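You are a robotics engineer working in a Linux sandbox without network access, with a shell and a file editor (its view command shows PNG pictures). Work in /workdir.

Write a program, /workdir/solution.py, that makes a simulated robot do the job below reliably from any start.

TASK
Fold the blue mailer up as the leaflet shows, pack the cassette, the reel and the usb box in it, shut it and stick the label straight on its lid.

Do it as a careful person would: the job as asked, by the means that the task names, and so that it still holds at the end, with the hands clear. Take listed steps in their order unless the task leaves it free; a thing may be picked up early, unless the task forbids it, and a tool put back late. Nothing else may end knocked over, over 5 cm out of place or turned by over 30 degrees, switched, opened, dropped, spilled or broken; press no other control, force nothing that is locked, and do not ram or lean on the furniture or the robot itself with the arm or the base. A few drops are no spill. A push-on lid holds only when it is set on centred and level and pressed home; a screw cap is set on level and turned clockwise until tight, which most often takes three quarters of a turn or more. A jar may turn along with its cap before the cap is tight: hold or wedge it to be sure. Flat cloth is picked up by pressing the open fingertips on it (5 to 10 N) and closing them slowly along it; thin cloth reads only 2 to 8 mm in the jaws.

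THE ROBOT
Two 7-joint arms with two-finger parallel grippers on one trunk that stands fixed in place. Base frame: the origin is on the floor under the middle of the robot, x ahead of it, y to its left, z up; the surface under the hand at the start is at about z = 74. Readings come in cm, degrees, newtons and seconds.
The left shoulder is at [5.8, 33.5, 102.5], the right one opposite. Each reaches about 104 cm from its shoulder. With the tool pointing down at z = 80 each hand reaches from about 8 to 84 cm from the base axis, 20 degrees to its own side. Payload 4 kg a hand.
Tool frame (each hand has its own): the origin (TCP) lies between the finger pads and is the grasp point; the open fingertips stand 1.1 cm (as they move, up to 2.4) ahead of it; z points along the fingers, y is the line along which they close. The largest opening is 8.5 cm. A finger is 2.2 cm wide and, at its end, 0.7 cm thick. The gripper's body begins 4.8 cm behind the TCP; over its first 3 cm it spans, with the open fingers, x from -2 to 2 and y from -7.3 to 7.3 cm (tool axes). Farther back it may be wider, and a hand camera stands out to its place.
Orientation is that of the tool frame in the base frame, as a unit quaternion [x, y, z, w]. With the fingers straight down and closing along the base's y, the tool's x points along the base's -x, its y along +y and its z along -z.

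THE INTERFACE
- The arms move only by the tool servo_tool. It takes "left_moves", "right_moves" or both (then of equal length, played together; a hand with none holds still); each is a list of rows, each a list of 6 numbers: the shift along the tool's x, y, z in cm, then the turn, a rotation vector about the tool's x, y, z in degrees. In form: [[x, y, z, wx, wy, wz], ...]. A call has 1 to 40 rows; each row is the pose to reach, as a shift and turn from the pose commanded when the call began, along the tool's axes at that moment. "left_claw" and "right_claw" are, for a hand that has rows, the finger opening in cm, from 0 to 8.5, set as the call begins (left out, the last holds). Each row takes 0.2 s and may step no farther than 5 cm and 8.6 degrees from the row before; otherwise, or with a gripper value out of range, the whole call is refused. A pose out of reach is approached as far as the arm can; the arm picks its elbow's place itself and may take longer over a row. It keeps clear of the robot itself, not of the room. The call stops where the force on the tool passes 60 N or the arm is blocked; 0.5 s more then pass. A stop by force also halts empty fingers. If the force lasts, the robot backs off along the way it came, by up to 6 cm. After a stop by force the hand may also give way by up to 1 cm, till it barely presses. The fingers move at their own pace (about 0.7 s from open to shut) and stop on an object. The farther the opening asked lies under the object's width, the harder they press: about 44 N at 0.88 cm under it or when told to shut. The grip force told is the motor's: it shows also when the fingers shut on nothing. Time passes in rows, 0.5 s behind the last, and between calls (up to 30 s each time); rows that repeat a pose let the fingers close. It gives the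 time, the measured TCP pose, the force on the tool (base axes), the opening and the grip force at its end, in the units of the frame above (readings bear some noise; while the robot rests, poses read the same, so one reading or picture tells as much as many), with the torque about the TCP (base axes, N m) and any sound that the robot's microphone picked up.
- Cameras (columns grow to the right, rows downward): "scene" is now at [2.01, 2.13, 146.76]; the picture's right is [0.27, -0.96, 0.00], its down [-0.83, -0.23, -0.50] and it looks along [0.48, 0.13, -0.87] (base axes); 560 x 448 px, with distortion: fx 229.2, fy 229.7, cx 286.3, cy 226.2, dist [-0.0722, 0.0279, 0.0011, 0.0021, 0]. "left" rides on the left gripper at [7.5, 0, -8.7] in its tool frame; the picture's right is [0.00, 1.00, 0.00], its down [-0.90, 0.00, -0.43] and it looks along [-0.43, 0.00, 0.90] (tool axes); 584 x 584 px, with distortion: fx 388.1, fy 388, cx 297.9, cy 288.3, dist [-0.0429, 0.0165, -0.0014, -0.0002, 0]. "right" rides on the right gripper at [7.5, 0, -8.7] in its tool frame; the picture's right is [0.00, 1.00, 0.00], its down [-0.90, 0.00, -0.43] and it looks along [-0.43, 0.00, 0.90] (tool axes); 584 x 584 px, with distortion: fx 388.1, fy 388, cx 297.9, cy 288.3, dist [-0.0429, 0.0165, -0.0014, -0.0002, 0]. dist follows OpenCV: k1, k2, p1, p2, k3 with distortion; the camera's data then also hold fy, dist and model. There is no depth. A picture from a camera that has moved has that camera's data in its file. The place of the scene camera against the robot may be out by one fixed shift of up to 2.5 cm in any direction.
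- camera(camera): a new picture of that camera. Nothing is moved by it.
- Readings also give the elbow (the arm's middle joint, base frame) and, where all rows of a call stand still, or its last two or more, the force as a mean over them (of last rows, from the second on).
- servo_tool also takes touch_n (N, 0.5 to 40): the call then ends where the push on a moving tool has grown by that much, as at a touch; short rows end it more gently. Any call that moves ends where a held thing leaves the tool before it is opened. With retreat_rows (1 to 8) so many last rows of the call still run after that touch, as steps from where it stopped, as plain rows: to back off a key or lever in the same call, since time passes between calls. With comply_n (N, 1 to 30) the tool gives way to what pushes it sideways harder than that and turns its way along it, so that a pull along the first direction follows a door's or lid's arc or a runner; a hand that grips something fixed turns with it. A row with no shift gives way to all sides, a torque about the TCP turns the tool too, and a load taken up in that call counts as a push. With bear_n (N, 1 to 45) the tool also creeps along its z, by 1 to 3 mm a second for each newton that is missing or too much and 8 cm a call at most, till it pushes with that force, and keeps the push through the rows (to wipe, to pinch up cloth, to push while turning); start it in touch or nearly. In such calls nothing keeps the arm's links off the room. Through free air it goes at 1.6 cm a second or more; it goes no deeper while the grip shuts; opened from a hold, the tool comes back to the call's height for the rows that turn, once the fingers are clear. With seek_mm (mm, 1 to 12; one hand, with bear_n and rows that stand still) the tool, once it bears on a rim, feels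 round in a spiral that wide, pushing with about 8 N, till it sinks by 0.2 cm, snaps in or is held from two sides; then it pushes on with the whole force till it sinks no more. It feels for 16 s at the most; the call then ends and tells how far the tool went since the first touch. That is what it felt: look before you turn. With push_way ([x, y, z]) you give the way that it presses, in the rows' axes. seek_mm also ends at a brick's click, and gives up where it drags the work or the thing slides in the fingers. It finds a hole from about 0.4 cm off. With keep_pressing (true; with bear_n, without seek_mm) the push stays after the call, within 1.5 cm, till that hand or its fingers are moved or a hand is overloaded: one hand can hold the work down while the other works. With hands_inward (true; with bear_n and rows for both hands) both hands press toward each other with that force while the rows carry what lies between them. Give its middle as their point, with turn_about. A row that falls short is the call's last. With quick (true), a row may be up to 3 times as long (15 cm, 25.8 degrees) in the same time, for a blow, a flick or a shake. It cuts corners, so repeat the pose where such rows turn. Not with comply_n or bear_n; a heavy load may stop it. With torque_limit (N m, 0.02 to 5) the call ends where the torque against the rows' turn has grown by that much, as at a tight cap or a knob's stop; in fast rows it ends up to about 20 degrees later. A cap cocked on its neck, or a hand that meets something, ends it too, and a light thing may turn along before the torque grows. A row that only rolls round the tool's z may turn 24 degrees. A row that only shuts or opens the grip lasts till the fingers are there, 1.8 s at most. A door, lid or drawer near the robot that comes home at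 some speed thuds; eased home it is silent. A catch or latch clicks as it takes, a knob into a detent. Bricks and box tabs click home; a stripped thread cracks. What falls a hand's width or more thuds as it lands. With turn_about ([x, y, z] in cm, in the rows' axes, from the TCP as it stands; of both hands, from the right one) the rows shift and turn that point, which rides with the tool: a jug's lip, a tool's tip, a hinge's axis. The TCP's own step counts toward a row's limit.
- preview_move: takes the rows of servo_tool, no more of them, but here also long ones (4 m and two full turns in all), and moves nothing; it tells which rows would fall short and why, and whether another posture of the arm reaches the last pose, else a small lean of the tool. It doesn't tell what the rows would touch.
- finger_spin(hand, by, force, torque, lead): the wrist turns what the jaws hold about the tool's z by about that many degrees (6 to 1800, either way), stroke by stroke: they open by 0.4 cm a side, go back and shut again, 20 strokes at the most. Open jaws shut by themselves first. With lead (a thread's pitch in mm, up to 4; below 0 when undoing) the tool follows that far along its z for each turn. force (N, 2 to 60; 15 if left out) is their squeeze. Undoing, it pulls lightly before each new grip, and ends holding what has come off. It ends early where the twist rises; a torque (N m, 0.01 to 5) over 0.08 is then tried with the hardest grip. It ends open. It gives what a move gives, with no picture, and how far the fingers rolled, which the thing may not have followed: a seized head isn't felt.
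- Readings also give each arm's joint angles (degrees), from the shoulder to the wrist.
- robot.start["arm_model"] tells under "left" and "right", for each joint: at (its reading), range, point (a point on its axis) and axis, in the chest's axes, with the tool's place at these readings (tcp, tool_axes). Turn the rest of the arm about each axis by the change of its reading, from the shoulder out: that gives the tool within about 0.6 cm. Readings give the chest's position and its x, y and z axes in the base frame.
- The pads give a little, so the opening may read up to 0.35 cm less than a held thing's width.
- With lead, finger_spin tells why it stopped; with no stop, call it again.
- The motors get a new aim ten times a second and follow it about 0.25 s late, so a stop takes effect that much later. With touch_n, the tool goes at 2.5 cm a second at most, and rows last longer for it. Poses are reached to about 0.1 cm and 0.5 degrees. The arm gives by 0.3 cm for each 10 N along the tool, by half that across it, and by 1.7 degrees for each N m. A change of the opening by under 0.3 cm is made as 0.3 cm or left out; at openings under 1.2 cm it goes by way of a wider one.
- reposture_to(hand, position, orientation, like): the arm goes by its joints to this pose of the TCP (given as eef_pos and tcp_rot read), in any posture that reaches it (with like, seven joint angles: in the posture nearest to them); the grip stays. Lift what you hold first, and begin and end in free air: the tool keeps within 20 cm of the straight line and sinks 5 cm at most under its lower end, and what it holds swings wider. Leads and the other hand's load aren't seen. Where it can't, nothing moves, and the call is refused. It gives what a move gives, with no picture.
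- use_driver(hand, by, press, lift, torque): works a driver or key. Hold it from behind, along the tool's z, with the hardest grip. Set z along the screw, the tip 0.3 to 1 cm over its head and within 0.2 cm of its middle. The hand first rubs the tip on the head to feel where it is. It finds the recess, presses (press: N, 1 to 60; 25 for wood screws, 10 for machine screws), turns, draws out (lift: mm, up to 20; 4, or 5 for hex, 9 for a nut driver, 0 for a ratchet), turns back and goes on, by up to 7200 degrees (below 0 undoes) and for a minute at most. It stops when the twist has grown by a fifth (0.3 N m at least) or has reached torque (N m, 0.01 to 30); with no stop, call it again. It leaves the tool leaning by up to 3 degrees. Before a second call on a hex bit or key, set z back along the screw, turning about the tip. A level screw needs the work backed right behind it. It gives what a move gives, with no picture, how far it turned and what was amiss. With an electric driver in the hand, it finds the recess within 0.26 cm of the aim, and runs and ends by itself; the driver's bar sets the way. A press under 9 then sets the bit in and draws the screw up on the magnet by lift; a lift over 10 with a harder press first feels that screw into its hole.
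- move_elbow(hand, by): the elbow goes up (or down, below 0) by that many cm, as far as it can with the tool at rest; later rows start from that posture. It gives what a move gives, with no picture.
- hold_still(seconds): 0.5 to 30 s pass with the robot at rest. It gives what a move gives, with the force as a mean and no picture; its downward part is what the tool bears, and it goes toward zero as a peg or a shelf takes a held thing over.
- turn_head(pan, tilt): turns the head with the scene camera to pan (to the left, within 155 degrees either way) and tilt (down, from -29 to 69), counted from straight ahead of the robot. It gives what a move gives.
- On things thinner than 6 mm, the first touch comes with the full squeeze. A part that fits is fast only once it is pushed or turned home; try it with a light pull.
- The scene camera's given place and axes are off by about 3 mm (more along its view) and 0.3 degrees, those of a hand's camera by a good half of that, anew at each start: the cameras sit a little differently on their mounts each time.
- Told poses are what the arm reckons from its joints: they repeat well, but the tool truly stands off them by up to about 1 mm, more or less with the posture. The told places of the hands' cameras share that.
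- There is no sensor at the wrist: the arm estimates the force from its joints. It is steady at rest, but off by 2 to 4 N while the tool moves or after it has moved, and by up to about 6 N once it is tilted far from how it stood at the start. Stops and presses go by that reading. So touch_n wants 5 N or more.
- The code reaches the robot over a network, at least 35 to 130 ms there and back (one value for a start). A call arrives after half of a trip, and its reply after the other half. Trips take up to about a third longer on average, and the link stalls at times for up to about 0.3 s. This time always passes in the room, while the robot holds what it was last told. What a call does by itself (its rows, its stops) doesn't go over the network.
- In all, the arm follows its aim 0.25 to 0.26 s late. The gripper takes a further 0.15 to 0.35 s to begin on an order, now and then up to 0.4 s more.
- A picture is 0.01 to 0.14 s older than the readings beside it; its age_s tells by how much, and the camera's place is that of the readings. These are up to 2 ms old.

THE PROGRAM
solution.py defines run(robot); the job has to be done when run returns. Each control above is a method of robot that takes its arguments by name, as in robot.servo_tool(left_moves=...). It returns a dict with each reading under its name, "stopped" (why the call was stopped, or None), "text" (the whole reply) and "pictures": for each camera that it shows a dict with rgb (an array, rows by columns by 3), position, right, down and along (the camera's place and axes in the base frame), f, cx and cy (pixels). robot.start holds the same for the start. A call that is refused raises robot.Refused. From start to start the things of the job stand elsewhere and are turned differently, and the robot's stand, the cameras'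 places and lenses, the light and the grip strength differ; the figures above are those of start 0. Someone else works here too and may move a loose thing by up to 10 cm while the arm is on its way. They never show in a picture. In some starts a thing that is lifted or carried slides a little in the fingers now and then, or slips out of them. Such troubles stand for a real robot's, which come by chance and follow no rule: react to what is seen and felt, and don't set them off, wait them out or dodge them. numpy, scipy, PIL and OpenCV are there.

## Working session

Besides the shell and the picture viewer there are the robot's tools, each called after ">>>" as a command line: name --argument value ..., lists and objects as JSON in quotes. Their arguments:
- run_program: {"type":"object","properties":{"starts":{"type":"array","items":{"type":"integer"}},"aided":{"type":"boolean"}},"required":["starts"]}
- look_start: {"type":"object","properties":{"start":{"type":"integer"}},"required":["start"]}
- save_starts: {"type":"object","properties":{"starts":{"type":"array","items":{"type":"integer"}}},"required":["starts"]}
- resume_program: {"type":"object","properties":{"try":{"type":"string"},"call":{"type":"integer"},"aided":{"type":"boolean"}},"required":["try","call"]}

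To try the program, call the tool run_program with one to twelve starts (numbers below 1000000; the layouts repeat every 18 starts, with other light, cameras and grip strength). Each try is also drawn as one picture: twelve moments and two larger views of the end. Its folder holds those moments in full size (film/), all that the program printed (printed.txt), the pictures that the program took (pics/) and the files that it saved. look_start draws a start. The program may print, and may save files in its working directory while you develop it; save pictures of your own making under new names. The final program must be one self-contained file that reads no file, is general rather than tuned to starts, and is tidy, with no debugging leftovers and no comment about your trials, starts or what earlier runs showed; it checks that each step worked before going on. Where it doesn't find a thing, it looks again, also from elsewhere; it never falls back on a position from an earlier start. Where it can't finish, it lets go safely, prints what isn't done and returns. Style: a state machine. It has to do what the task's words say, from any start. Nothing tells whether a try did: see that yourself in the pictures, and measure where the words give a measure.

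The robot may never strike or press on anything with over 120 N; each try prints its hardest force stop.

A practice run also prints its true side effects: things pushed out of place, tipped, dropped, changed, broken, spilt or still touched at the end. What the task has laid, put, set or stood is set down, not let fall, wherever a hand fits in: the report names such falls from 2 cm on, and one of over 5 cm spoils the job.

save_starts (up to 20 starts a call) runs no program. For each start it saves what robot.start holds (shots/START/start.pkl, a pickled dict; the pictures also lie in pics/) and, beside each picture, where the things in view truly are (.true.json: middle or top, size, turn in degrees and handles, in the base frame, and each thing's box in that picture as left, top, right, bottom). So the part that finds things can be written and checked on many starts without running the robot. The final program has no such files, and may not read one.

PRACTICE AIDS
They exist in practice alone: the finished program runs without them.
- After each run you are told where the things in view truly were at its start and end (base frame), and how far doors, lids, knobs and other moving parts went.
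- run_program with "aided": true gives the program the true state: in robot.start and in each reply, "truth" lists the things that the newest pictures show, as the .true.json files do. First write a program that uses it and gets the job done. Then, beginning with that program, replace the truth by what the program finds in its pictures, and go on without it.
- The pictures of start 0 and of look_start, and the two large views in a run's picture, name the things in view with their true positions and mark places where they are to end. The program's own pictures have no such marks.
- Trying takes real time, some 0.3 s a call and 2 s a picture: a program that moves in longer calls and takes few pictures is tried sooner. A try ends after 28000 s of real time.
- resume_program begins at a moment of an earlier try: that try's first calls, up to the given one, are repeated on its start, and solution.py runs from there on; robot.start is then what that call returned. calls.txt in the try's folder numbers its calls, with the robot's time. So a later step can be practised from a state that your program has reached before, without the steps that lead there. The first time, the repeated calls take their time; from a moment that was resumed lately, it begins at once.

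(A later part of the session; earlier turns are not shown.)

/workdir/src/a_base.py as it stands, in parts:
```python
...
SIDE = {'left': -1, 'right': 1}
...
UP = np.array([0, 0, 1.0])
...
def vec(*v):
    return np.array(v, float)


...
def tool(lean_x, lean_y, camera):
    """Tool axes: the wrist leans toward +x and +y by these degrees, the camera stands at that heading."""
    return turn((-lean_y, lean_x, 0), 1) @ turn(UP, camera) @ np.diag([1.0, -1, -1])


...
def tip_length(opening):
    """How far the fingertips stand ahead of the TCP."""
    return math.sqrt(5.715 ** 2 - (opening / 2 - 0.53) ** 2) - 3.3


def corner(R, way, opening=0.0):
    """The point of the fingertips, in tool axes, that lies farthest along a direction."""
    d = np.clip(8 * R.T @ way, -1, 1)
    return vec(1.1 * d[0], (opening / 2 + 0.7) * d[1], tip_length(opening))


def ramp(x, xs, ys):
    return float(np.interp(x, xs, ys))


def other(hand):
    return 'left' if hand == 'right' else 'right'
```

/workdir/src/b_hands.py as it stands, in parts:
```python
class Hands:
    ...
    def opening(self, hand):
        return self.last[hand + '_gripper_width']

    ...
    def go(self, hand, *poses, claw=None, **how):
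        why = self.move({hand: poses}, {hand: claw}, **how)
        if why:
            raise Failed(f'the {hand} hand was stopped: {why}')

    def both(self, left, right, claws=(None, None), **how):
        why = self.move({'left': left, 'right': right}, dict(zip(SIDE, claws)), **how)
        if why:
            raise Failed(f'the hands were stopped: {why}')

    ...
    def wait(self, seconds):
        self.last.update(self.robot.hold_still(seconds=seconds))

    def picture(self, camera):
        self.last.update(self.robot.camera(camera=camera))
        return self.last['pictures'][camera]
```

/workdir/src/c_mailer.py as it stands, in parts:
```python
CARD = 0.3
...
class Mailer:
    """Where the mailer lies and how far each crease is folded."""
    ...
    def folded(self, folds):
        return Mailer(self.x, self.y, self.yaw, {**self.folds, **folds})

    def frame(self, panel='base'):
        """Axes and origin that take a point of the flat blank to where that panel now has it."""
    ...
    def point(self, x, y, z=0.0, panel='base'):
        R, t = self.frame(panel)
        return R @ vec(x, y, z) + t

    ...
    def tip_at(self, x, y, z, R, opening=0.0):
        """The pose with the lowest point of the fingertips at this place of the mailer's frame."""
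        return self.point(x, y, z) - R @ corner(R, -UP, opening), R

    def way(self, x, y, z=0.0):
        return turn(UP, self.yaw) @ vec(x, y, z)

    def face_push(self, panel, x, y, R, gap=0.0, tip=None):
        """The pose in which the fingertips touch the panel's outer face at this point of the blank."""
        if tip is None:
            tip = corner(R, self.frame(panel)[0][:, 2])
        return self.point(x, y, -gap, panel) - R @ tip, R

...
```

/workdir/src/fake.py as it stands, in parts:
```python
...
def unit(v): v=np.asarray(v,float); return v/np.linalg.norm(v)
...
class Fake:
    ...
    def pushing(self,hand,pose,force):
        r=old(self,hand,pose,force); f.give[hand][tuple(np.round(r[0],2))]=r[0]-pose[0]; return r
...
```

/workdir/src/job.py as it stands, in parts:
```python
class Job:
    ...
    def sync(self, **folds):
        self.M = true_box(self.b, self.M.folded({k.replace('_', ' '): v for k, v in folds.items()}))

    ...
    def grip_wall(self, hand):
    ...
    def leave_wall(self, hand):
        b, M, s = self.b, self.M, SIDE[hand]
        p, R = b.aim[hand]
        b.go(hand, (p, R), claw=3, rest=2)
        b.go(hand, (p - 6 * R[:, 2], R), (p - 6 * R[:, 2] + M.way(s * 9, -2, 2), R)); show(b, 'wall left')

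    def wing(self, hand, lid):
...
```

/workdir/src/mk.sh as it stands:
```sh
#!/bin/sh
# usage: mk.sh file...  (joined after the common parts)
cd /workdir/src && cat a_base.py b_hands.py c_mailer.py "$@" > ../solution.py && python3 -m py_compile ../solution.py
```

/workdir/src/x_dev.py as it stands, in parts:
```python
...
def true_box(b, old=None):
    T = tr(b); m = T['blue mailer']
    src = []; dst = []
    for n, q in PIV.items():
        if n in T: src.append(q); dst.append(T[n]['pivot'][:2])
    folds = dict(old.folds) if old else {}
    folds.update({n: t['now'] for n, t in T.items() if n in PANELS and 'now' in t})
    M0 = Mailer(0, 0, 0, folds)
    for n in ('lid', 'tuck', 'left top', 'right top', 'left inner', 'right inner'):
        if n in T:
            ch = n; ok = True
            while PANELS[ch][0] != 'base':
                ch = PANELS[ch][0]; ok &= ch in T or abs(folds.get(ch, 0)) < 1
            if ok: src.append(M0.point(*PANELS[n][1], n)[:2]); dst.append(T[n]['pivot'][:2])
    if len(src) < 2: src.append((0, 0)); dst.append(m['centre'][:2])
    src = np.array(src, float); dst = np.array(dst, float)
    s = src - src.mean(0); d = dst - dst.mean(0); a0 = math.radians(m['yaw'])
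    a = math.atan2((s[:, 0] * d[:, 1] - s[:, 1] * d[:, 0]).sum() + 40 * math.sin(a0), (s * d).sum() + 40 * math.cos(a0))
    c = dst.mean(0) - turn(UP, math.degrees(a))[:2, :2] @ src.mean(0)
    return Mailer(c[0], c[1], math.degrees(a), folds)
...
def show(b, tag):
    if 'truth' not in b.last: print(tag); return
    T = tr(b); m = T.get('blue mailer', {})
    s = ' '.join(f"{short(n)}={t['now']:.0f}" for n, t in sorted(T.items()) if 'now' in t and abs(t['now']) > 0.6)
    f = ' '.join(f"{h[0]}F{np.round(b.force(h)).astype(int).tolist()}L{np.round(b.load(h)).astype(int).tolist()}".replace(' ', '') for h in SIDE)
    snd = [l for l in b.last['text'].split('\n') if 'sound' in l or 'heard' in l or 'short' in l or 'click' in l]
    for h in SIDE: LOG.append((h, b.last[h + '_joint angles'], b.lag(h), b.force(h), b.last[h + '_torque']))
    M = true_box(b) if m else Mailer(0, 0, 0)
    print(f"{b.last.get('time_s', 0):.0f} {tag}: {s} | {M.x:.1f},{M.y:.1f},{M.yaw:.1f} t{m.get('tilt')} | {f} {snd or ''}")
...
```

View /workdir/runs/038_start6/film.png

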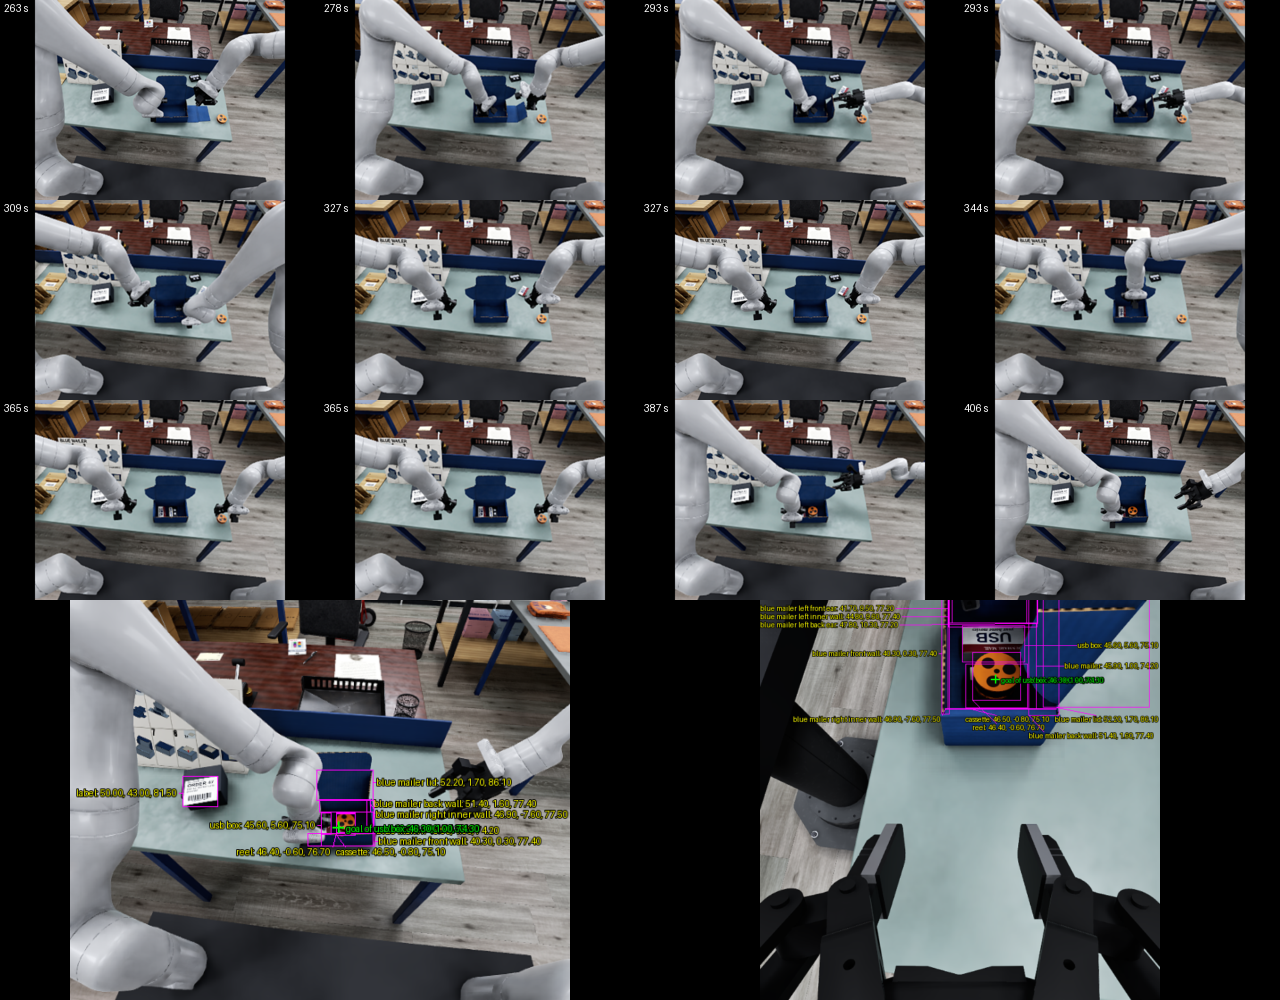

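```bash
cd /workdir/src; python3 - <<'E'
s=open('x_dev.py').read()
i=s.index("    M0 = Mailer(0, 0, 0, folds)"); j=s.index("    if len(src) < 2")
s=s[:i]+s[j:]
s=s.replace("    if len(src) < 2: src.append((0, 0)); dst.append(m['centre'][:2])","    src.append((0, 0)); dst.append(m['centre'][:2])")
s=s.replace("+ 40 * math.sin(a0), (s * d).sum() + 40 * math.cos(a0))","+ 60 * math.sin(a0), (s * d).sum() + 60 * math.cos(a0))")
s=s.replace("""for n, t in sorted(T.items()) if 'now' in t and abs(t['now']) > 0.6)""","""for n, t in sorted(T.items()) if 'now' in t and abs(t['now']) > 0.6 and (not ONLY or n in ONLY))""")
s+="ONLY = []\n"
open('x_dev.py','w').write(s)
E
cat >> job.py <<'E'

    def tuck(self, hand, lid, most=110):
        b, M, s = self.b, self.M.folded({'lid': lid}), SIDE[hand]

        def pinch(a, out=0):
            P = M.folded({'tuck': a}).frame('tuck')[0]
            z = -s * P[:, 0] * math.cos(0.4) - P[:, 1] * math.sin(0.4)
            x = unit(P[:, 1] - (P[:, 1] @ z) * z)
            R = np.array([x, np.cross(z, x), z]).T
            return M.folded({'tuck': a}).point(s * 5.2, 25.3, CARD / 2, 'tuck') - (tip_length(0.3) + out) * z, R
        b.go(hand, M.tip_at(s * 18, 2, 18, M.tool(s * 40, 0, 90 + 90 * s)), pinch(0, 6), pinch(0), claw=3.5)
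        b.go(hand, pinch(0), claw=0, rest=3); show(b, f'tuck gripped {b.opening(hand)}')
        for a in (30, 60, 90, most):
            b.go(hand, *map(pinch, np.linspace(a - 20, a, 4))); show(b, f'tuck {a}')
        b.wait(5); show(b, 'dwelt')
        b.go(hand, *map(pinch, np.linspace(most, 68, 6))); show(b, 'tuck back')
        b.go(hand, pinch(68), claw=2.5, rest=3); show(b, 'tuck open')
        b.go(hand, pinch(68, 6)); show(b, 'tuck free')
        self.sync(tuck=66)

    def shut(self, hand, lid):
        b, M, s = self.b, self.M, SIDE[hand]
        w = 4.7

        def straddle(lid, tuck, lean, w=w, x=0, up=0):
            S = M.folded({'lid': lid, 'tuck': tuck})
            R = M.tool(0, -lean, 90 + 90 * s)
            crease = S.point(x, 23.06, CARD / 2, 'lid')
            back, fore = S.frame('lid')[0], S.frame('tuck')[0]
            across = R[:, 1] * np.sign(R[:, 1] @ M.way(0, -1))
            a0, b0 = crease - back[:, 2] * CARD / 2, crease - fore[:, 2] * CARD / 2
            (ra, rb), *_ = np.linalg.lstsq(np.array([back[:, 1], fore[:, 1]]).T, w * across - (b0 - a0), rcond=None)
            return a0 - ra * back[:, 1] + across * w / 2 - (tip_length(w) + up) * R[:, 2], R
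        p, R = straddle(lid + 4, 107, lid + 4, up=5)
        b.go(hand, (p + M.way(s * 14, -3, 2), M.tool(s * 15, 0, 90 + 90 * s)), (p, R), claw=w); show(b, 'above')
        for up in (2.5, 1.2, 0):
            b.go(hand, straddle(lid + 4, 107, lid + 4, up=up), step=1); show(b, f'press {up}')
        lean = lambda a: ramp(a, (lid + 4, 30, 60), (lid + 4, 8, 22))
        for a in (5, 15, 25, 35, 45, 53, 59, 65):
            b.go(hand, straddle(a - 4, 107, lean(a - 4)), straddle(a, 107, lean(a))); show(b, f'lid {a}')

        def push(a, w=7.0):
            R = M.tool(0, -ramp(a, (65, 85), (22, 0)), 90 + 90 * s)
            y = np.sign(R[:, 1] @ M.way(0, 1))
            return M.folded({'lid': a}).face_push('lid', 0, 19.4, R, tip=vec(0, y * w / 2, tip_length(w)))
        b.go(hand, push(65), claw=7, rest=2); show(b, 'wide')
        for a in (72, 80, 86, 90, 92):
            b.go(hand, push(a), rest=1); show(b, f'lid {a}')
        b.go(hand, b.pushing(hand, push(92), -10 * UP), rest=1); show(b, 'pressed')
        b.wait(6); show(b, 'dwelt')
        p, R = push(90)
        b.go(hand, (p + 5 * UP, R)); show(b, 'off')
        b.go(hand, (p + 8 * UP + M.way(s * 20, 0), R)); show(b, 'off')
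        b.wait(8); show(b, 'dwelt')
E
cat > e24.py <<'E'

DONE = dict(front=91, back=91, lid=-10, **{f'{h}_{n}': 90 for h in SIDE for n in ('back_ear', 'front_ear', 'outer', 'top', 'inner')})
def run(robot):
    j = Job(robot); b = j.b
    ONLY.extend(['lid', 'tuck', 'left wing', 'right wing', 'back', 'front'])
    j.sync(**DONE); M = j.M
    if 'truth' not in b.last:
        b.both([M.tip_at(-22,-6,12,M.tool(-10,-5))], [M.tip_at(20,-4,12,M.tool(0,-5))], (0,2.5)); j.grip_wall('left'); show(b, 'init')
    j.tuck('right', -9)
    j.wing('right', -8)
    j.leave_wall('left')
    j.grip_wall('right')
    j.wing('left', -8)
    j.leave_wall('right')
    if 'truth' in b.last: b.picture('scene')
    j.sync(); show(b, 'ready')
    j.shut('left', -9)
E
./mk.sh x_dev.py job.py e24.py; cd /tmp; python3 /workdir/src/fake.py 46 0.8 -83 | cut -c1-260
```

```text
6 wall gripped 0.3: l:front/link- 0.2[-9.0,-2.4,3.2], l:left inner/link- 0.2[-9.0,-2.4,3.2], l:left outer/link+ 0.2[-9.0,-2.4,3.2], l:left top/link+ 0.3
20 tuck 110: r:joint/2 0.2
40 wing 143: r:right wing/link+ 0.4
41 wing 158 1.3: r:lid/link+ 0.2, r:right wing/link+ 0.2[5.6,5.3,12.8]
51 wing free: r:right wing/link+ 0.4
60 wall gripped 0.3: r:front/link+ 0.2[9.0,-2.4,3.2], r:right inner/link+ 0.2[9.0,-2.4,3.2], r:right outer/link- 0.2[9.0,-2.4,3.2], r:right top/link- 0.3
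71 wing 143: l:left wing/link- 0.4
72 wing 158 1.3: l:left wing/link- 0.2[-5.6,5.3,12.8], l:lid/link- 0.2
82 wing free: l:left wing/link- 0.4
90 press 0: l:tuck/link+ 0.3
92 lid 15: l:tuck/link- -0.1[-0.0,1.0,14.6]
95 lid 45: h:cam/link+ 0.5
96 lid 53: h:cam/link+ 0.2, l:tuck/link- 0.2
103 lid 86: h:cam/link+ 0.3
```

```bash
cd /workdir/src; sed -i 's/(p - 6 \* R\[:, 2\] + M.way(s \* 9, -2, 2), R)); show(b, .wall left.)/(p - 6 * R[:, 2] + M.way(s * 14, -2, 2), R)); show(b, "wall left")/' job.py; ./mk.sh x_dev.py job.py e24.py; cd /tmp; python3 /workdir/src/fake.py 46 0.8 -83 | cut -c1-260 | tail -5
```

```text
72 wing 158 1.3: l:left wing/link- 0.2[-5.6,5.3,12.8], l:lid/link- 0.2
82 wing free: l:left wing/link- 0.4
91 press 0: l:tuck/link+ 0.3
93 lid 15: l:tuck/link- -0.1[-0.0,1.0,14.6]
97 lid 53: l:tuck/link- 0.2
```

>>> resume_program --try "038_start6" --call 177 --aided true

```text
start 6: the program ran to its end; ended at 512 s after 66 calls; force stops 0; side effects: none; picture: runs/039_start6/film.png
truly, at the start (base frame, cm): blue mailer middle [45.4, 0.3, 74.1], turned -85.0 degrees; cassette middle [76.5, -14.7, 74.8], turned -70.0 degrees; blue mailer inside top [45.8, 0.3, 74.3], turned -85.0 degrees; reel middle [45.3, -29.3, 74.8], turned -78.0 degrees; usb box middle [64.8, -19.9, 74.8], turned 152.0 degrees; label middle [50.0, 43.0, 81.5], turned -73.0 degrees; blue mailer left back ear middle [53.0, 12.6, 74.1], turned to 0.0 degrees (shut 90.0, open 0.0); blue mailer left outer wall middle [44.2, 12.9, 74.1], turned to -0.0 degrees (shut 90.0, open 0.0); blue mailer left wall top middle [43.8, 16.4, 74.1], turned to 0.0 degrees (shut 90.0, open 0.0); blue mailer left lid wing middle [61.9, 12.6, 74.1], turned to 0.0 degrees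 (shut 90.0, open 0.0); blue mailer left inner wall middle [43.5, 19.9, 74.1], turned to 0.0 degrees (shut 90.0, open 0.0); blue mailer back wall middle [54.2, 1.2, 74.1], turned to -0.0 degrees (shut 90.0, open 0.0); blue mailer right inner wall middle [47.2, -19.3, 74.1], turned to 0.0 degrees (shut 90.0, open 0.0); blue mailer lid middle [62.9, 2.0, 74.1], turned to -0.0 degrees (shut 90.0, open 0.0); blue mailer right wall top middle [46.9, -15.8, 74.1], turned to 0.0 degrees (shut 90.0, open 0.0); blue mailer left front ear middle [35.5, 10.9, 74.1], turned to -0.0 degrees (shut 90.0, open 0.0)
truly, at the end (base frame, cm): blue mailer middle [52.4, 1.9, 74.1], turned -83.0 degrees; cassette middle [54.0, 0.3, 75.1], turned 7.0 degrees; blue mailer inside top [52.8, 2.0, 74.3], turned -83.0 degrees; reel middle [55.2, 0.7, 76.7], turned -74.0 degrees; usb box middle [52.9, 7.1, 75.1], turned -173.0 degrees; label middle [50.0, 43.0, 81.5], turned -73.0 degrees; blue mailer left lid wing middle [51.5, 9.6, 83.0], turned to 102.1 degrees (shut 90.0, open 0.0); blue mailer left wall top middle [51.3, 10.9, 80.6], turned to 91.5 degrees (shut 90.0, open 0.0); blue mailer left front ear middle [48.2, 10.5, 77.2], turned to 89.5 degrees (shut 90.0, open 0.0); blue mailer left outer wall middle [51.3, 11.2, 77.4], turned to 89.6 degrees (shut 90.0, open 0.0); blue mailer right wall top middle [53.5, -7.0, 80.7], turned to 85.7 degrees (shut 90.0, open 0.0); blue mailer left inner wall middle [51.3, 10.5, 77.4], turned to 87.9 degrees (shut 90.0, open 0.0); blue mailer right lid wing middle [53.4, -5.7, 83.0], turned to 102.1 degrees (shut 90.0, open 0.0); blue mailer tuck flap middle [47.7, 1.4, 87.7], turned to 63.7 degrees (shut 90.0, open 0.0); blue mailer right outer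 wall middle [53.5, -7.3, 77.4], turned to 89.6 degrees (shut 90.0, open 0.0); blue mailer right inner wall middle [53.5, -6.6, 77.5], turned to 93.6 degrees (shut 90.0, open 0.0)
truly, parts that move: blue mailer left back ear turns from 90 (shut) to 0 (open) degrees: 0 at the start, 0 to 0 on the way, 0 at the end; blue mailer left outer wall turns from 90 (shut) to 0 (open) degrees: -0 at the start, -0 to 90.4 on the way, 89.6 at the end; blue mailer left wall top turns from 90 (shut) to 0 (open) degrees: 0 at the start, 0 to 93 on the way, 91.5 at the end; blue mailer left lid wing turns from 90 (shut) to 0 (open) degrees: 0 at the start, 0 to 172 on the way, 102.1 at the end; blue mailer left inner wall turns from 90 (shut) to 0 (open) degrees: 0 at the start, 0 to 87.9 on the way, 87.9 at the end; blue mailer back wall turns from 90 (shut) to 0 (open) degrees: -0 at the start, -0 to 91.2 on the way, 91.2 at the end; blue mailer right inner wall turns from 90 (shut) to 0 (open) degrees: 0 at the start, 0 to 93.6 on the way, 93.6 at the end; blue mailer lid turns from 90 (shut) to 0 (open) degrees: -0 at the start, -11.6 to 80.9 on the way, 48.2 at the end
75 press 2.5: back=91 LW=102 lid=-9 RW=102 tuck=63 | 45.8,1.0,-83.0 t0 | lF[-1,-1,3]L[1,-1,-1] rF[-1,-1,4]L[-6,-2,1] 
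476 press 1.2: back=91 LW=102 lid=-9 RW=102 tuck=67 | 45.8,1.0,-83.0 t0 | lF[0,0,9]L[1,0,7] rF[-1,-1,4]L[-6,-2,2] 
477 press 0: back=91 LW=102 lid=-12 RW=102 tuck=71 | 45.8,1.0,-83.0 t0 | lF[2,3,23]L[4,2,24] rF[-1,-1,4]L[-6,-2,2] 
478 lid 5: back=91 front=90 LW=102 lid=-3 RW=102 tuck=67 | 45.8,1.0,-83.0 t0 | lF[3,6,32]L[2,5,33] rF[0,-1,3]L[-7,-2,2] 
481 lid 15: front=90 LW=102 lid=66 RW=102 tuck=58 | 47.6,1.2,-83.1 t37 | lF[-3,0,7]L[1,-2,1] rF[-1,-1,3]L[-6,-3,2] 
482 lid 25: front=90 LW=102 lid=75 RW=102 tuck=52 | 47.8,1.3,-82.9 t38 | lF[0,1,5]L[0,0,0] rF[-1,-1,3]L[-6,-2,1] 
483 lid 35: front=90 LW=102 lid=81 RW=102 tuck=47 | 48.0,1.3,-82.9 t34 | lF[1,0,3]L[-3,0,0] rF[-1,-1,3]L[-6,-3,2] 
484 lid 45: front=90 LW=102 lid=61 RW=102 tuck=52 | 51.0,1.7,-83.0 t0 | lF[-1,-1,2]L[0,-1,-2] rF[0,0,3]L[-6,-2,1] 
485 lid 53: front=90 LW=102 lid=63 RW=102 tuck=57 | 51.1,1.7,-83.0 t0 | lF[-1,-1,2]L[-1,0,-1] rF[0,0,3]L[-6,-2,1] 
486 lid 59: front=90 LW=102 lid=66 RW=102 tuck=59 | 51.2,1.7,-83.0 t0 | lF[1,-1,3]L[0,-1,-3] rF[0,-1,3]L[-6,-2,1] 
487 lid 65: front=90 LW=102 lid=70 RW=102 tuck=60 | 51.4,1.7,-83.0 t0 | lF[-2,0,4]L[0,-1,-3] rF[0,-1,3]L[-6,-2,1] 
488 wide: front=90 LW=102 lid=64 RW=102 tuck=65 | 51.8,1.8,-83.0 t0 | lF[0,0,2]L[1,-1,-3] rF[0,-1,3]L[-6,-2,2] 
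489 lid 72: front=90 LW=102 lid=66 RW=102 tuck=67 | 51.8,1.8,-83.0 t0 | lF[-2,0,1]L[0,-1,-3] rF[0,-1,3]L[-6,-3,2] 
490 lid 80: front=90 LW=102 lid=68 RW=102 tuck=70 | 51.9,1.9,-83.0 t0 | lF[1,0,1]L[-1,0,-2] rF[-1,-1,3]L[-6,-3,2] 
491 lid 86: front=90 LW=102 lid=71 RW=102 tuck=70 | 52.2,1.9,-83.0 t0 | lF[0,-1,2]L[0,-1,-3] rF[-1,-1,3]L[-6,-2,2] 
492 lid 90: front=90 LW=102 lid=73 RW=102 tuck=71 | 52.2,1.9,-83.0 t0 | lF[-1,-1,3]L[0,-1,-2] rF[-1,-1,3]L[-6,-2,2] 
493 lid 92: front=90 LW=102 lid=74 RW=102 tuck=71 | 52.2,1.9,-83.0 t0 | lF[0,-1,3]L[0,-1,-3] rF[-1,-1,3]L[-6,-2,2] 
494 pressed: front=90 LW=102 lid=74 RW=102 tuck=71 | 52.3,1.9,-83.2 t0 | lF[0,-1,4]L[-1,0,-2] rF[-1,-1,3]L[-6,-3,2] 
501 dwelt: front=90 LW=102 lid=74 RW=102 tuck=71 | 52.3,1.9,-83.2 t0 | lF[1,0,4]L[-1,0,-3] rF[-1,-1,3]L[-6,-2,2] 
502 off: front=90 LW=102 lid=48 RW=102 tuck=67 | 52.4,1.9,-83.0 t0 | lF[0,1,0]L[0,0,-2] rF[0,-1,3]L[-6,-2,2] 
504 off: LW=102 RW=102 tuck=64 | 52.4,1.9,-83.2 t0 | lF[-1,0,1]L[0,0,-3] rF[-1,-1,3]L[-6,-2,1] 
512 dwelt: LW=102 RW=102 tuck=64 | 52.4,1.9,-83.2 t0 | lF[-1,0,0]L[1,0,-4] rF[0,-1,2]L[-6,-3,2]
```

```bash
cd /workdir/runs; grep -v '^left\|^right\|^chest\|^head\|^time' 039_start6/printed.txt | cut -c1-170 | head -36; sed -n '212,226p' 039_start6/calls.txt | tr '\n' ';'; ls 039_start6/film
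```

```text
389 tuck gripped 0.29: back=90 front=91 lid=-9 RW=1 | 45.9,1.0,-83.0 t0 | lF[0,0,2]L[-1,0,0] rF[1,-1,2]L[0,0,0] 
390 tuck 30: back=90 front=91 lid=-7 RW=1 tuck=28 | 46.0,1.0,-82.6 t0 | lF[1,1,4]L[1,0,0] rF[-2,1,4]L[-1,0,1] 
392 tuck 60: back=90 front=91 lid=-7 RW=1 tuck=59 | 45.9,1.0,-82.8 t0 | lF[-1,0,0]L[-1,0,0] rF[0,2,4]L[-1,-1,2] 
394 tuck 90: front=91 lid=-7 RW=1 tuck=89 | 45.9,1.0,-83.1 t0 | lF[-1,1,1]L[0,0,0] rF[0,2,6]L[-1,-1,2] 
397 tuck 110: front=91 lid=-7 RW=1 tuck=109 | 45.9,1.0,-83.0 t0 | lF[0,2,1]L[0,0,0] rF[1,2,4]L[-1,0,2] 
402 dwelt: front=91 lid=-7 RW=1 tuck=109 | 45.9,1.0,-83.1 t0 | lF[-1,2,2]L[0,0,0] rF[2,1,4]L[-1,-1,2] 
406 tuck back: back=90 front=91 lid=-8 RW=1 tuck=68 | 45.9,1.0,-82.8 t0 | lF[-3,3,0]L[-1,0,0] rF[1,0,3]L[0,0,1] 
407 tuck open: back=90 front=91 lid=-8 RW=1 tuck=64 | 45.9,1.0,-83.0 t0 | lF[-2,1,0]L[0,0,0] rF[1,2,2]L[0,0,1] 
408 tuck free: back=90 front=91 RW=1 tuck=64 | 45.9,1.0,-83.0 t0 | lF[-2,1,0]L[0,0,0] rF[1,-1,3]L[-2,-1,2] 
412 behind wing: back=90 front=90 lid=-8 RW=1 | 45.9,1.0,-82.8 t0 | lF[-2,0,1]L[0,0,0] rF[1,0,3]L[1,0,0] 
414 wing 45: back=91 front=90 RW=31 | 45.8,0.9,-83.4 t1 | lF[-3,1,2]L[-1,0,0] rF[1,-1,0]L[0,0,0] 
415 wing 90: front=90 RW=84 | 45.9,1.0,-82.9 t1 | lF[-2,3,1]L[-1,1,0] rF[1,-4,1]L[0,-1,0] 
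416 wing 114: front=90 lid=-3 RW=115 tuck=64 | 45.9,1.0,-82.8 t0 | lF[-2,2,1]L[-1,1,0] rF[2,-2,2]L[-1,-1,1] 
417 wing 128: front=90 lid=-9 RW=127 tuck=64 | 45.9,1.0,-82.8 t0 | lF[-2,2,0]L[-1,0,1] rF[1,-2,4]L[-1,0,1] 
418 wing 143: front=90 lid=-6 RW=152 tuck=64 | 45.8,1.1,-82.8 t0 | lF[-2,3,1]L[-3,1,1] rF[4,-2,2]L[2,-1,1] 
420 wing 158 1.41: front=90 lid=-3 RW=172 tuck=64 | 45.7,1.3,-83.1 t0 | lF[-3,0,1]L[-4,4,1] rF[1,-3,4]L[0,-3,0] 
427 dwelt: front=90 lid=-3 RW=172 tuck=64 | 45.7,1.3,-83.0 t0 | lF[-2,0,0]L[-4,4,1] rF[1,-3,3]L[1,-2,0] 
432 wing free: back=91 front=90 lid=-9 tuck=63 | 45.8,1.2,-82.9 t0 | lF[-3,0,1]L[-2,3,1] rF[-1,0,2]L[-1,-1,0] 
435 wall left: RW=102 | 45.8,1.1,-82.9 t0 | lF[0,0,0]L[-6,2,2] rF[0,1,2]L[-1,0,-1] 
442 wall gripped 0.96: back=91 front=90 lid=-9 RW=102 | 45.8,1.2,-82.8 t0 | lF[-2,0,0]L[-5,1,1] rF[0,0,0]L[-1,0,0] 
448 behind wing: back=91 front=90 lid=-9 RW=102 | 45.8,1.2,-83.0 t0 | lF[1,5,1]L[-5,5,0] rF[0,1,1]L[-2,0,0] 
450 wing 45: back=91 front=90 LW=32 RW=102 | 45.7,1.2,-82.3 t1 | lF[2,4,0]L[-5,6,1] rF[-2,0,2]L[-2,-1,0] 
451 wing 90: front=90 LW=80 RW=102 | 45.8,1.1,-82.7 t1 | lF[0,6,0]L[-5,7,0] rF[-1,-1,2]L[-2,-1,0] 
452 wing 114: front=90 LW=111 lid=-3 RW=102 | 45.8,1.1,-82.7 t1 | lF[0,7,0]L[-4,6,1] rF[-1,-1,2]L[-2,-1,0] 
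453 wing 128: front=90 LW=123 lid=-7 RW=102 tuck=63 | 45.8,1.1,-82.8 t0 | lF[-2,4,0]L[-3,5,1] rF[0,-1,2]L[-2,-1,0] 
454 wing 143: front=90 LW=146 lid=-4 RW=102 tuck=63 | 45.7,1.0,-82.8 t1 | lF[0,6,-1]L[-1,7,2] rF[0,-5,0]L[-4,-3,1] 
456 wing 158 1.36: front=90 LW=171 lid=-1 RW=102 tuck=63 | 45.8,0.8,-83.1 t1 | lF[0,10,1]L[1,3,1] rF[-1,-3,1]L[-4,-6,1] 
463 dwelt: front=90 LW=172 lid=-1 RW=102 tuck=63 | 45.8,0.8,-83.1 t1 | lF[0,9,0]L[1,2,1] rF[0,-3,1]L[-4,-6,1] 
468 wing free: back=91 front=90 lid=-9 RW=102 tuck=63 | 45.8,1.0,-83.0 t0 | lF[1,2,1]L[-1,0,-1] rF[-1,1,1]L[-3,-3,1] 
472 wall left: LW=102 RW=102 | 45.8,1.0,-83.0 t0 | lF[0,2,2]L[0,-1,-1] rF[0,-1,0]L[-6,-4,2] 
472 ready: LW=102 RW=102 | 45.8,1.0,-83.0 t0 | lF[0,2,2]L[0,-1,-1] rF[0,-1,0]L[-6,-4,2] 
474 above: back=91 LW=102 lid=-9 RW=102 tuck=63 | 45.8,1.0,-83.0 t0 | lF[-2,2,1]L[0,-2,-1] rF[0,0,3]L[-6,-3,1] 
475 press 2.5: back=91 LW=102 lid=-9 RW=102 tuck=63 | 45.8,1.0,-83.0 t0 | lF[-1,-1,3]L[1,-1,-1] rF[-1,-1,4]L[-6,-2,1] 
476 press 1.2: back=91 LW=102 lid=-9 RW=102 tuck=67 | 45.8,1.0,-83.0 t0 | lF[0,0,9]L[1,0,7] rF[-1,-1,4]L[-6,-2,2] 
477 press 0: back=91 LW=102 lid=-12 RW=102 tuck=71 | 45.8,1.0,-83.0 t0 | lF[2,3,23]L[4,2,24] rF[-1,-1,4]L[-6,-2,2] 
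478 lid 5: back=91 front=90 LW=102 lid=-3 RW=102 tuck=67 | 45.8,1.0,-83.0 t0 | lF[3,6,32]L[2,5,33] rF[0,-1,3]L[-7,-2,2] 
212 456.5 s servo_tool;213 463.2 s hold_still;214 464.4 s servo_tool;215 465.7 s servo_tool;216 468.2 s servo_tool;217 470.1 s servo_tool;218 471.9 s servo_tool;219 471.9 s camera;220 474.1 s servo_tool;221 475.2 s servo_tool;222 476.2 s servo_tool;223 477.2 s servo_tool;224 478.2 s servo_tool;225 480.4 s servo_tool;226 481.2 s servo_tool;00_323s.png
01_342s.png
02_361s.png
03_361s.png
04_382s.png
05_402s.png
06_427s.png
07_450s.png
08_472s.png
09_472s.png
10_501s.png
11_512s.png
```

View /workdir/runs/039_start6/film.png

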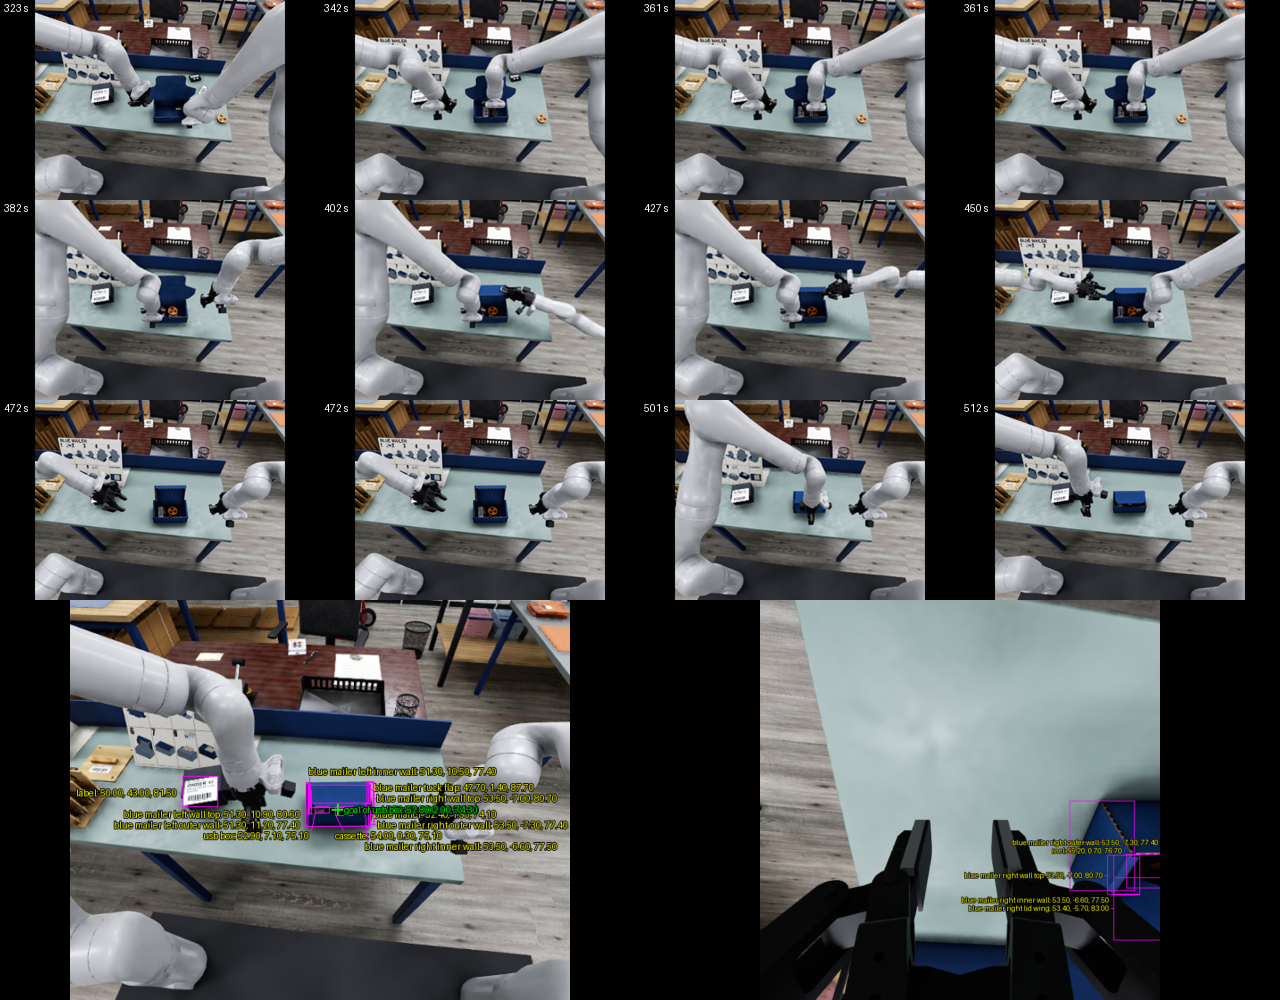

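```bash
cd /workdir/src; python3 - <<'E'
s=open('job.py').read()
s=s.replace("straddle(lid + 4, 107, lid + 4, up=5)","straddle(lid - 3, 107, lid + 2, up=5.5)").replace("straddle(lid + 4, 107, lid + 4, up=up)","straddle(lid - 3, 107, lid + 2, up=up)")
s=s.replace("for up in (2.5, 1.2, 0):","for up in (3, 2, 1, 0):").replace("(lid + 4, 30, 60), (lid + 4, 8, 22)","(lid, 30, 60), (lid + 2, 8, 22)").replace("for a in (5, 15, 25, 35, 45, 53, 59, 65):","for a in (-4, 5, 15, 25, 35, 45, 53, 59, 65):")
open('job.py','w').write(s)
E
cat > e25.py <<'E'

DONE = dict(front=91, back=91, lid=-10, tuck=63, **{f'{h}_{n}': 90 for h in SIDE for n in ('back_ear', 'front_ear', 'outer', 'top', 'inner', 'wing')})
def run(robot):
    j = Job(robot); b = j.b
    ONLY.extend(['lid', 'tuck', 'left wing', 'right wing', 'back', 'front'])
    b.wait(0.5)
    j.sync(**DONE); M = j.M
    j.shut('left', -9)
E
./mk.sh x_dev.py job.py e25.py
```

```text
(no output)
```

>>> resume_program --try "039_start6" --call 218 --aided true

```text
start 6: the program ran to its end; ended at 514 s after 26 calls; force stops 0; side effects: none; picture: runs/040_start6/film.png
truly, at the start (base frame, cm): blue mailer middle [45.4, 0.3, 74.1], turned -85.0 degrees; cassette middle [76.5, -14.7, 74.8], turned -70.0 degrees; blue mailer inside top [45.8, 0.3, 74.3], turned -85.0 degrees; reel middle [45.3, -29.3, 74.8], turned -78.0 degrees; usb box middle [64.8, -19.9, 74.8], turned 152.0 degrees; label middle [50.0, 43.0, 81.5], turned -73.0 degrees; blue mailer left back ear middle [53.0, 12.6, 74.1], turned to 0.0 degrees (shut 90.0, open 0.0); blue mailer left outer wall middle [44.2, 12.9, 74.1], turned to -0.0 degrees (shut 90.0, open 0.0); blue mailer left wall top middle [43.8, 16.4, 74.1], turned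 to 0.0 degrees (shut 90.0, open 0.0); blue mailer left lid wing middle [61.9, 12.6, 74.1], turned to 0.0 degrees (shut 90.0, open 0.0); blue mailer left inner wall middle [43.5, 19.9, 74.1], turned to 0.0 degrees (shut 90.0, open 0.0); blue mailer back wall middle [54.2, 1.2, 74.1], turned to -0.0 degrees (shut 90.0, open 0.0); blue mailer right inner wall middle [47.2, -19.3, 74.1], turned to 0.0 degrees (shut 90.0, open 0.0); blue mailer lid middle [62.9, 2.0, 74.1], turned to -0.0 degrees (shut 90.0, open 0.0); blue mailer right wall top middle [46.9, -15.8, 74.1], turned to 0.0 degrees (shut 90.0, open 0.0); blue mailer left front ear middle [35.5, 10.9, 74.1], turned to -0.0 degrees (shut 90.0, open 0.0)
truly, at the end (base frame, cm): blue mailer middle [43.7, 0.9, 74.1], turned -83.0 degrees; cassette middle [44.3, -0.8, 75.1], turned 7.0 degrees; reel middle [44.2, -0.6, 76.7], turned -72.0 degrees; usb box middle [43.4, 5.6, 75.1], turned -172.0 degrees; label middle [50.0, 43.0, 81.5], turned -73.0 degrees; blue mailer left wall top middle [42.7, 9.9, 80.6], turned to 91.5 degrees (shut 90.0, open 0.0); blue mailer left lid wing middle [42.6, 8.5, 82.2], turned to 102.3 degrees (shut 90.0, open 0.0); blue mailer right wall top middle [44.7, -8.1, 80.7], turned to 85.8 degrees (shut 90.0, open 0.0); blue mailer right lid wing middle [44.3, -6.8, 82.2], turned to 102.2 degrees (shut 90.0, open 0.0); blue mailer left outer wall middle [42.7, 10.2, 77.4], turned to 89.6 degrees (shut 90.0, open 0.0); blue mailer left front ear middle [39.6, 9.5, 77.2], turned to 89.5 degrees (shut 90.0, open 0.0); blue mailer left inner wall middle [42.7, 9.5, 77.4], turned to 87.8 degrees (shut 90.0, open 0.0); blue mailer right outer wall middle [44.8, -8.4, 77.4], turned to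 89.6 degrees (shut 90.0, open 0.0); blue mailer right inner wall middle [44.7, -7.7, 77.5], turned to 93.6 degrees (shut 90.0, open 0.0); blue mailer tuck flap middle [38.1, 0.3, 86.2], turned to 63.7 degrees (shut 90.0, open 0.0); blue mailer lid middle [44.9, 1.0, 84.1], turned to 50.4 degrees (shut 90.0, open 0.0)
truly, parts that move: blue mailer left back ear turns from 90 (shut) to 0 (open) degrees: 0 at the start, 0 to 0 on the way, 0 at the end; blue mailer left outer wall turns from 90 (shut) to 0 (open) degrees: -0 at the start, -0 to 90.4 on the way, 89.6 at the end; blue mailer left wall top turns from 90 (shut) to 0 (open) degrees: 0 at the start, 0 to 92.8 on the way, 91.5 at the end; blue mailer left lid wing turns from 90 (shut) to 0 (open) degrees: 0 at the start, 0 to 172 on the way, 102.3 at the end; blue mailer left inner wall turns from 90 (shut) to 0 (open) degrees: 0 at the start, 0 to 87.8 on the way, 87.8 at the end; blue mailer back wall turns from 90 (shut) to 0 (open) degrees: -0 at the start, -0 to 91.2 on the way, 91.2 at the end; blue mailer right inner wall turns from 90 (shut) to 0 (open) degrees: 0 at the start, 0 to 93.6 on the way, 93.6 at the end; blue mailer lid turns from 90 (shut) to 0 (open) degrees: -0 at the start, -10.4 to 81.9 on the way, 50.4 at the end
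ress 1: back=91 LW=102 lid=-9 RW=102 tuck=93 | 45.8,1.0,-83.0 t0 | lF[0,0,5]L[-3,-1,0] rF[1,0,0]L[0,1,-1] 
479 press 0: back=91 LW=102 lid=-8 RW=102 tuck=104 | 45.8,1.0,-83.0 t0 | lF[0,0,7]L[-4,-1,2] rF[1,0,0]L[0,1,-1] 
480 lid -4: back=91 front=90 LW=102 RW=102 tuck=104 | 45.8,1.0,-82.9 t0 | lF[0,1,3]L[-2,-1,2] rF[1,0,0]L[0,1,-1] 
481 lid 5: back=91 front=90 LW=102 lid=9 RW=102 tuck=103 | 45.8,1.0,-82.9 t0 | lF[0,0,4]L[-4,-1,1] rF[1,0,0]L[0,1,-1] 
482 lid 15: back=91 front=90 LW=102 lid=17 RW=102 tuck=103 | 45.8,1.0,-82.9 t0 | lF[2,1,4]L[-4,-1,2] rF[1,0,1]L[0,1,-1] 
483 lid 25: back=91 front=90 LW=102 lid=25 RW=102 tuck=103 | 45.8,1.0,-82.9 t0 | lF[0,3,2]L[-4,0,2] rF[1,0,1]L[0,1,-1] 
484 lid 35: back=91 front=90 LW=102 lid=35 RW=102 tuck=102 | 45.8,1.0,-82.9 t0 | lF[-1,-1,4]L[-5,0,4] rF[1,0,1]L[0,1,-1] 
485 lid 45: back=91 front=90 LW=102 lid=45 RW=102 tuck=102 | 45.8,1.0,-82.9 t0 | lF[-2,-1,6]L[-5,0,4] rF[0,0,1]L[0,1,-1] 
486 lid 53: back=91 front=90 LW=102 lid=54 RW=102 tuck=98 | 46.0,1.1,-83.2 t0 | lF[-1,0,5]L[-6,0,3] rF[0,0,1]L[0,1,-1] 
487 lid 59: front=90 LW=102 lid=61 RW=102 tuck=94 | 46.3,1.1,-83.0 t0 | lF[1,0,5]L[-4,0,1] rF[0,0,1]L[0,1,-1] 
488 lid 65: front=90 LW=102 lid=67 RW=102 tuck=88 | 46.5,1.2,-83.0 t0 | lF[-2,0,4]L[-6,1,2] rF[0,0,1]L[0,1,-1] 
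489 wide: front=90 LW=102 lid=66 RW=102 tuck=70 | 46.2,1.2,-83.0 t0 | lF[0,-1,3]L[-4,0,0] rF[0,0,2]L[0,1,-1] 
490 lid 72: front=90 LW=102 lid=71 RW=102 tuck=64 | 46.1,1.1,-83.2 t0 | lF[1,1,3]L[-3,0,3] rF[0,0,1]L[0,1,-1] 
492 lid 80: front=90 LW=102 lid=79 RW=102 tuck=64 | 46.0,1.1,-84.0 t0 | lF[-1,-1,5]L[-4,0,2] rF[0,0,1]L[0,1,-1] 
492 lid 86: front=90 LW=102 lid=82 RW=102 tuck=63 | 45.9,1.1,-84.0 t0 | lF[2,0,6]L[-4,2,10] rF[1,1,1]L[0,1,-1] 
494 lid 90: front=90 LW=103 lid=82 RW=102 tuck=63 | 45.9,1.1,-84.0 t0 | lF[4,1,13]L[1,2,14] rF[1,1,1]L[0,1,-1] 
494 lid 92: front=90 LW=103 lid=82 RW=102 tuck=63 | 44.8,0.9,-84.0 t0 | lF[2,1,10]L[-2,1,11] rF[1,1,1]L[0,1,-1] 
496 pressed: back=91 front=90 LW=103 lid=82 RW=102 tuck=69 | 43.7,0.9,-84.0 t0 | lF[2,2,8]L[-3,0,7] rF[1,1,1]L[0,1,-1] 
503 dwelt: back=91 front=91 LW=103 lid=82 RW=102 tuck=68 | 43.7,0.9,-83.9 t0 | lF[-1,3,6]L[-5,1,4] rF[1,1,1]L[0,1,-1] 
504 off: back=91 front=91 LW=102 lid=51 RW=102 tuck=64 | 43.7,0.9,-83.5 t0 | lF[1,2,1]L[-5,0,2] rF[1,1,0]L[0,1,-1] 
505 off: LW=102 RW=102 tuck=64 | 43.7,0.9,-83.4 t0 | lF[-1,-1,-1]L[-2,0,0] rF[2,1,0]L[0,1,-1] 
514 dwelt: LW=102 RW=102 tuck=64 | 43.7,0.9,-83.4 t0 | lF[-1,-1,-1]L[-2,-1,0] rF[2,1,0]L[0,1,-1]
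```

```bash
cd /workdir/src; python3 - <<'E'
s=open('job.py').read()
s=s.replace("""        p, R = straddle(lid - 3, 107""","""        Rs = M.tool(-s * 14, 27, 90)
        stop = lambda gap, z=3.0: (M.point(0, 5.8 + gap, z) - Rs @ (corner(Rs, M.way(0, -1), 8) * (1, 0, 1)), Rs)
        b.go(other(hand), M.tip_at(-s * 22, 2, 12, M.tool(-s * 15, 5, -90 + 90 * s)), M.tip_at(-s * 20, 12, 10, Rs), stop(6, 6), stop(2), claw=8)
        b.go(other(hand), stop(-0.3), step=1, rest=1); show(b, 'stop set')
        self.M = M = Mailer(*M.point(0, -0.3)[:2], M.yaw, M.folds)
        p, R = straddle(lid - 3, 107""")
s=s.replace("straddle(a - 4, 107, lean(a - 4)), straddle(a, 107, lean(a))","straddle(a - 4, ramp(a - 4, (30, 50), (107, 114)), lean(a - 4)), straddle(a, ramp(a, (30, 50), (107, 114)), lean(a))")
s=s.replace("for a in (-4, 5, 15, 25, 35, 45, 53, 59, 65):","for a in (-4, 5, 15, 25, 35, 45, 53, 58, 62, 66):").replace("b.go(hand, push(65), claw=7","b.go(hand, push(66), claw=7")
s=s.replace("""        b.wait(8); show(b, 'dwelt')
""","""        b.go(other(hand), stop(2), stop(5, 10), M.tip_at(-s * 20, 12, 12, Rs))
        b.wait(8); show(b, 'dwelt')
""")
open('job.py','w').write(s)
s=open('e25.py').read()
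s=s.replace("    j.shut(","    if 'truth' not in b.last: b.both([M.tip_at(-22,-4,15,M.tool(-40,0,0))], [M.tip_at(23,-4,11,M.tool(0,-14))], (5,3)); show(b, 'init')\n    j.shut(")
open('e25.py','w').write(s)
E
./mk.sh x_dev.py job.py e25.py; cd /tmp; python3 /workdir/src/fake.py 45.8 1 -83 | cut -c1-260
```

```text
14 stop set: r:UNREACHED/ -0.2[-0.3,12.3,4.5], r:back/link+ 0.4, r:far/ -0.6[-0.3,12.3,4.5], r:joint/4 0.0[-0.3,12.3,4.5], r:lid/box -0.1[-0.3,6.0,1.5]
18 press 2: h:pad-/box 0.7
20 press 1: h:pad-/box -0.3[-0.0,5.1,17.5]
20 press 0: h:pad-/box -0.7[-0.0,4.9,16.5], l:tuck/link+ -0.0[-0.0,4.9,16.5]
22 lid 5: h:pad-/box 0.5, l:tuck/link- 0.0[-0.0,2.1,15.5]
23 lid 15: l:tuck/link- -0.1[-0.0,1.2,15.0]
26 lid 45: l:tuck/link- 0.1[0.0,-1.8,11.4]
57 dwelt: r:far/ -0.3[-0.3,11.3,8.5]
```

```bash
cd /workdir/src; python3 - <<'E'
s=open('job.py').read()
i=s.index("        Rs = M.tool(-s * 14, 27, 90)"); j=s.index("        p, R = straddle(lid - 3, 107")
s=s[:i]+s[j:]
s=s.replace("""        for a in (-4, 5, 15, 25, 35, 45, 53, 58, 62, 66):
""","""        Rs = M.tool(-s * 38, 24, 90)
        stop = lambda gap, z=2.5: (M.point(0, 5.8 + gap, z) - Rs @ corner(Rs, M.way(0, -1)), Rs)
        for a in (-4, 5, 15, 25, 35, 45, 53, 58, 62, 66):
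            if a == 45:
                b.go(other(hand), M.tip_at(-s * 22, 2, 10, M.tool(-s * 20, 5, -90 + 90 * s)), M.tip_at(-s * 18, 11, 8, Rs), stop(4, 5), stop(1.5), claw=0)
                b.go(other(hand), stop(-0.1), step=1, rest=1); show(b, 'stop set')
""")
open('job.py','w').write(s)
E
./mk.sh x_dev.py job.py e25.py; cd /tmp; python3 /workdir/src/fake.py 45.8 1 -83 | cut -c1-260
```

```text
11 press 0: l:tuck/link+ -0.1[-0.0,5.2,16.5]
12 lid -4: l:tuck/link+ 0.4
13 lid 5: l:tuck/link- 0.2
14 lid 15: l:tuck/link- -0.1[-0.0,1.5,15.0]
16 lid 35: l:tuck/link- 0.0[-0.0,-0.8,12.8]
25 stop set: r:lid/box -0.1[-0.7,6.8,2.5], r:right wing/box -0.1[-0.7,6.8,2.5]
26 lid 45: l:tuck/link- -0.0[0.0,-1.6,10.8]
```

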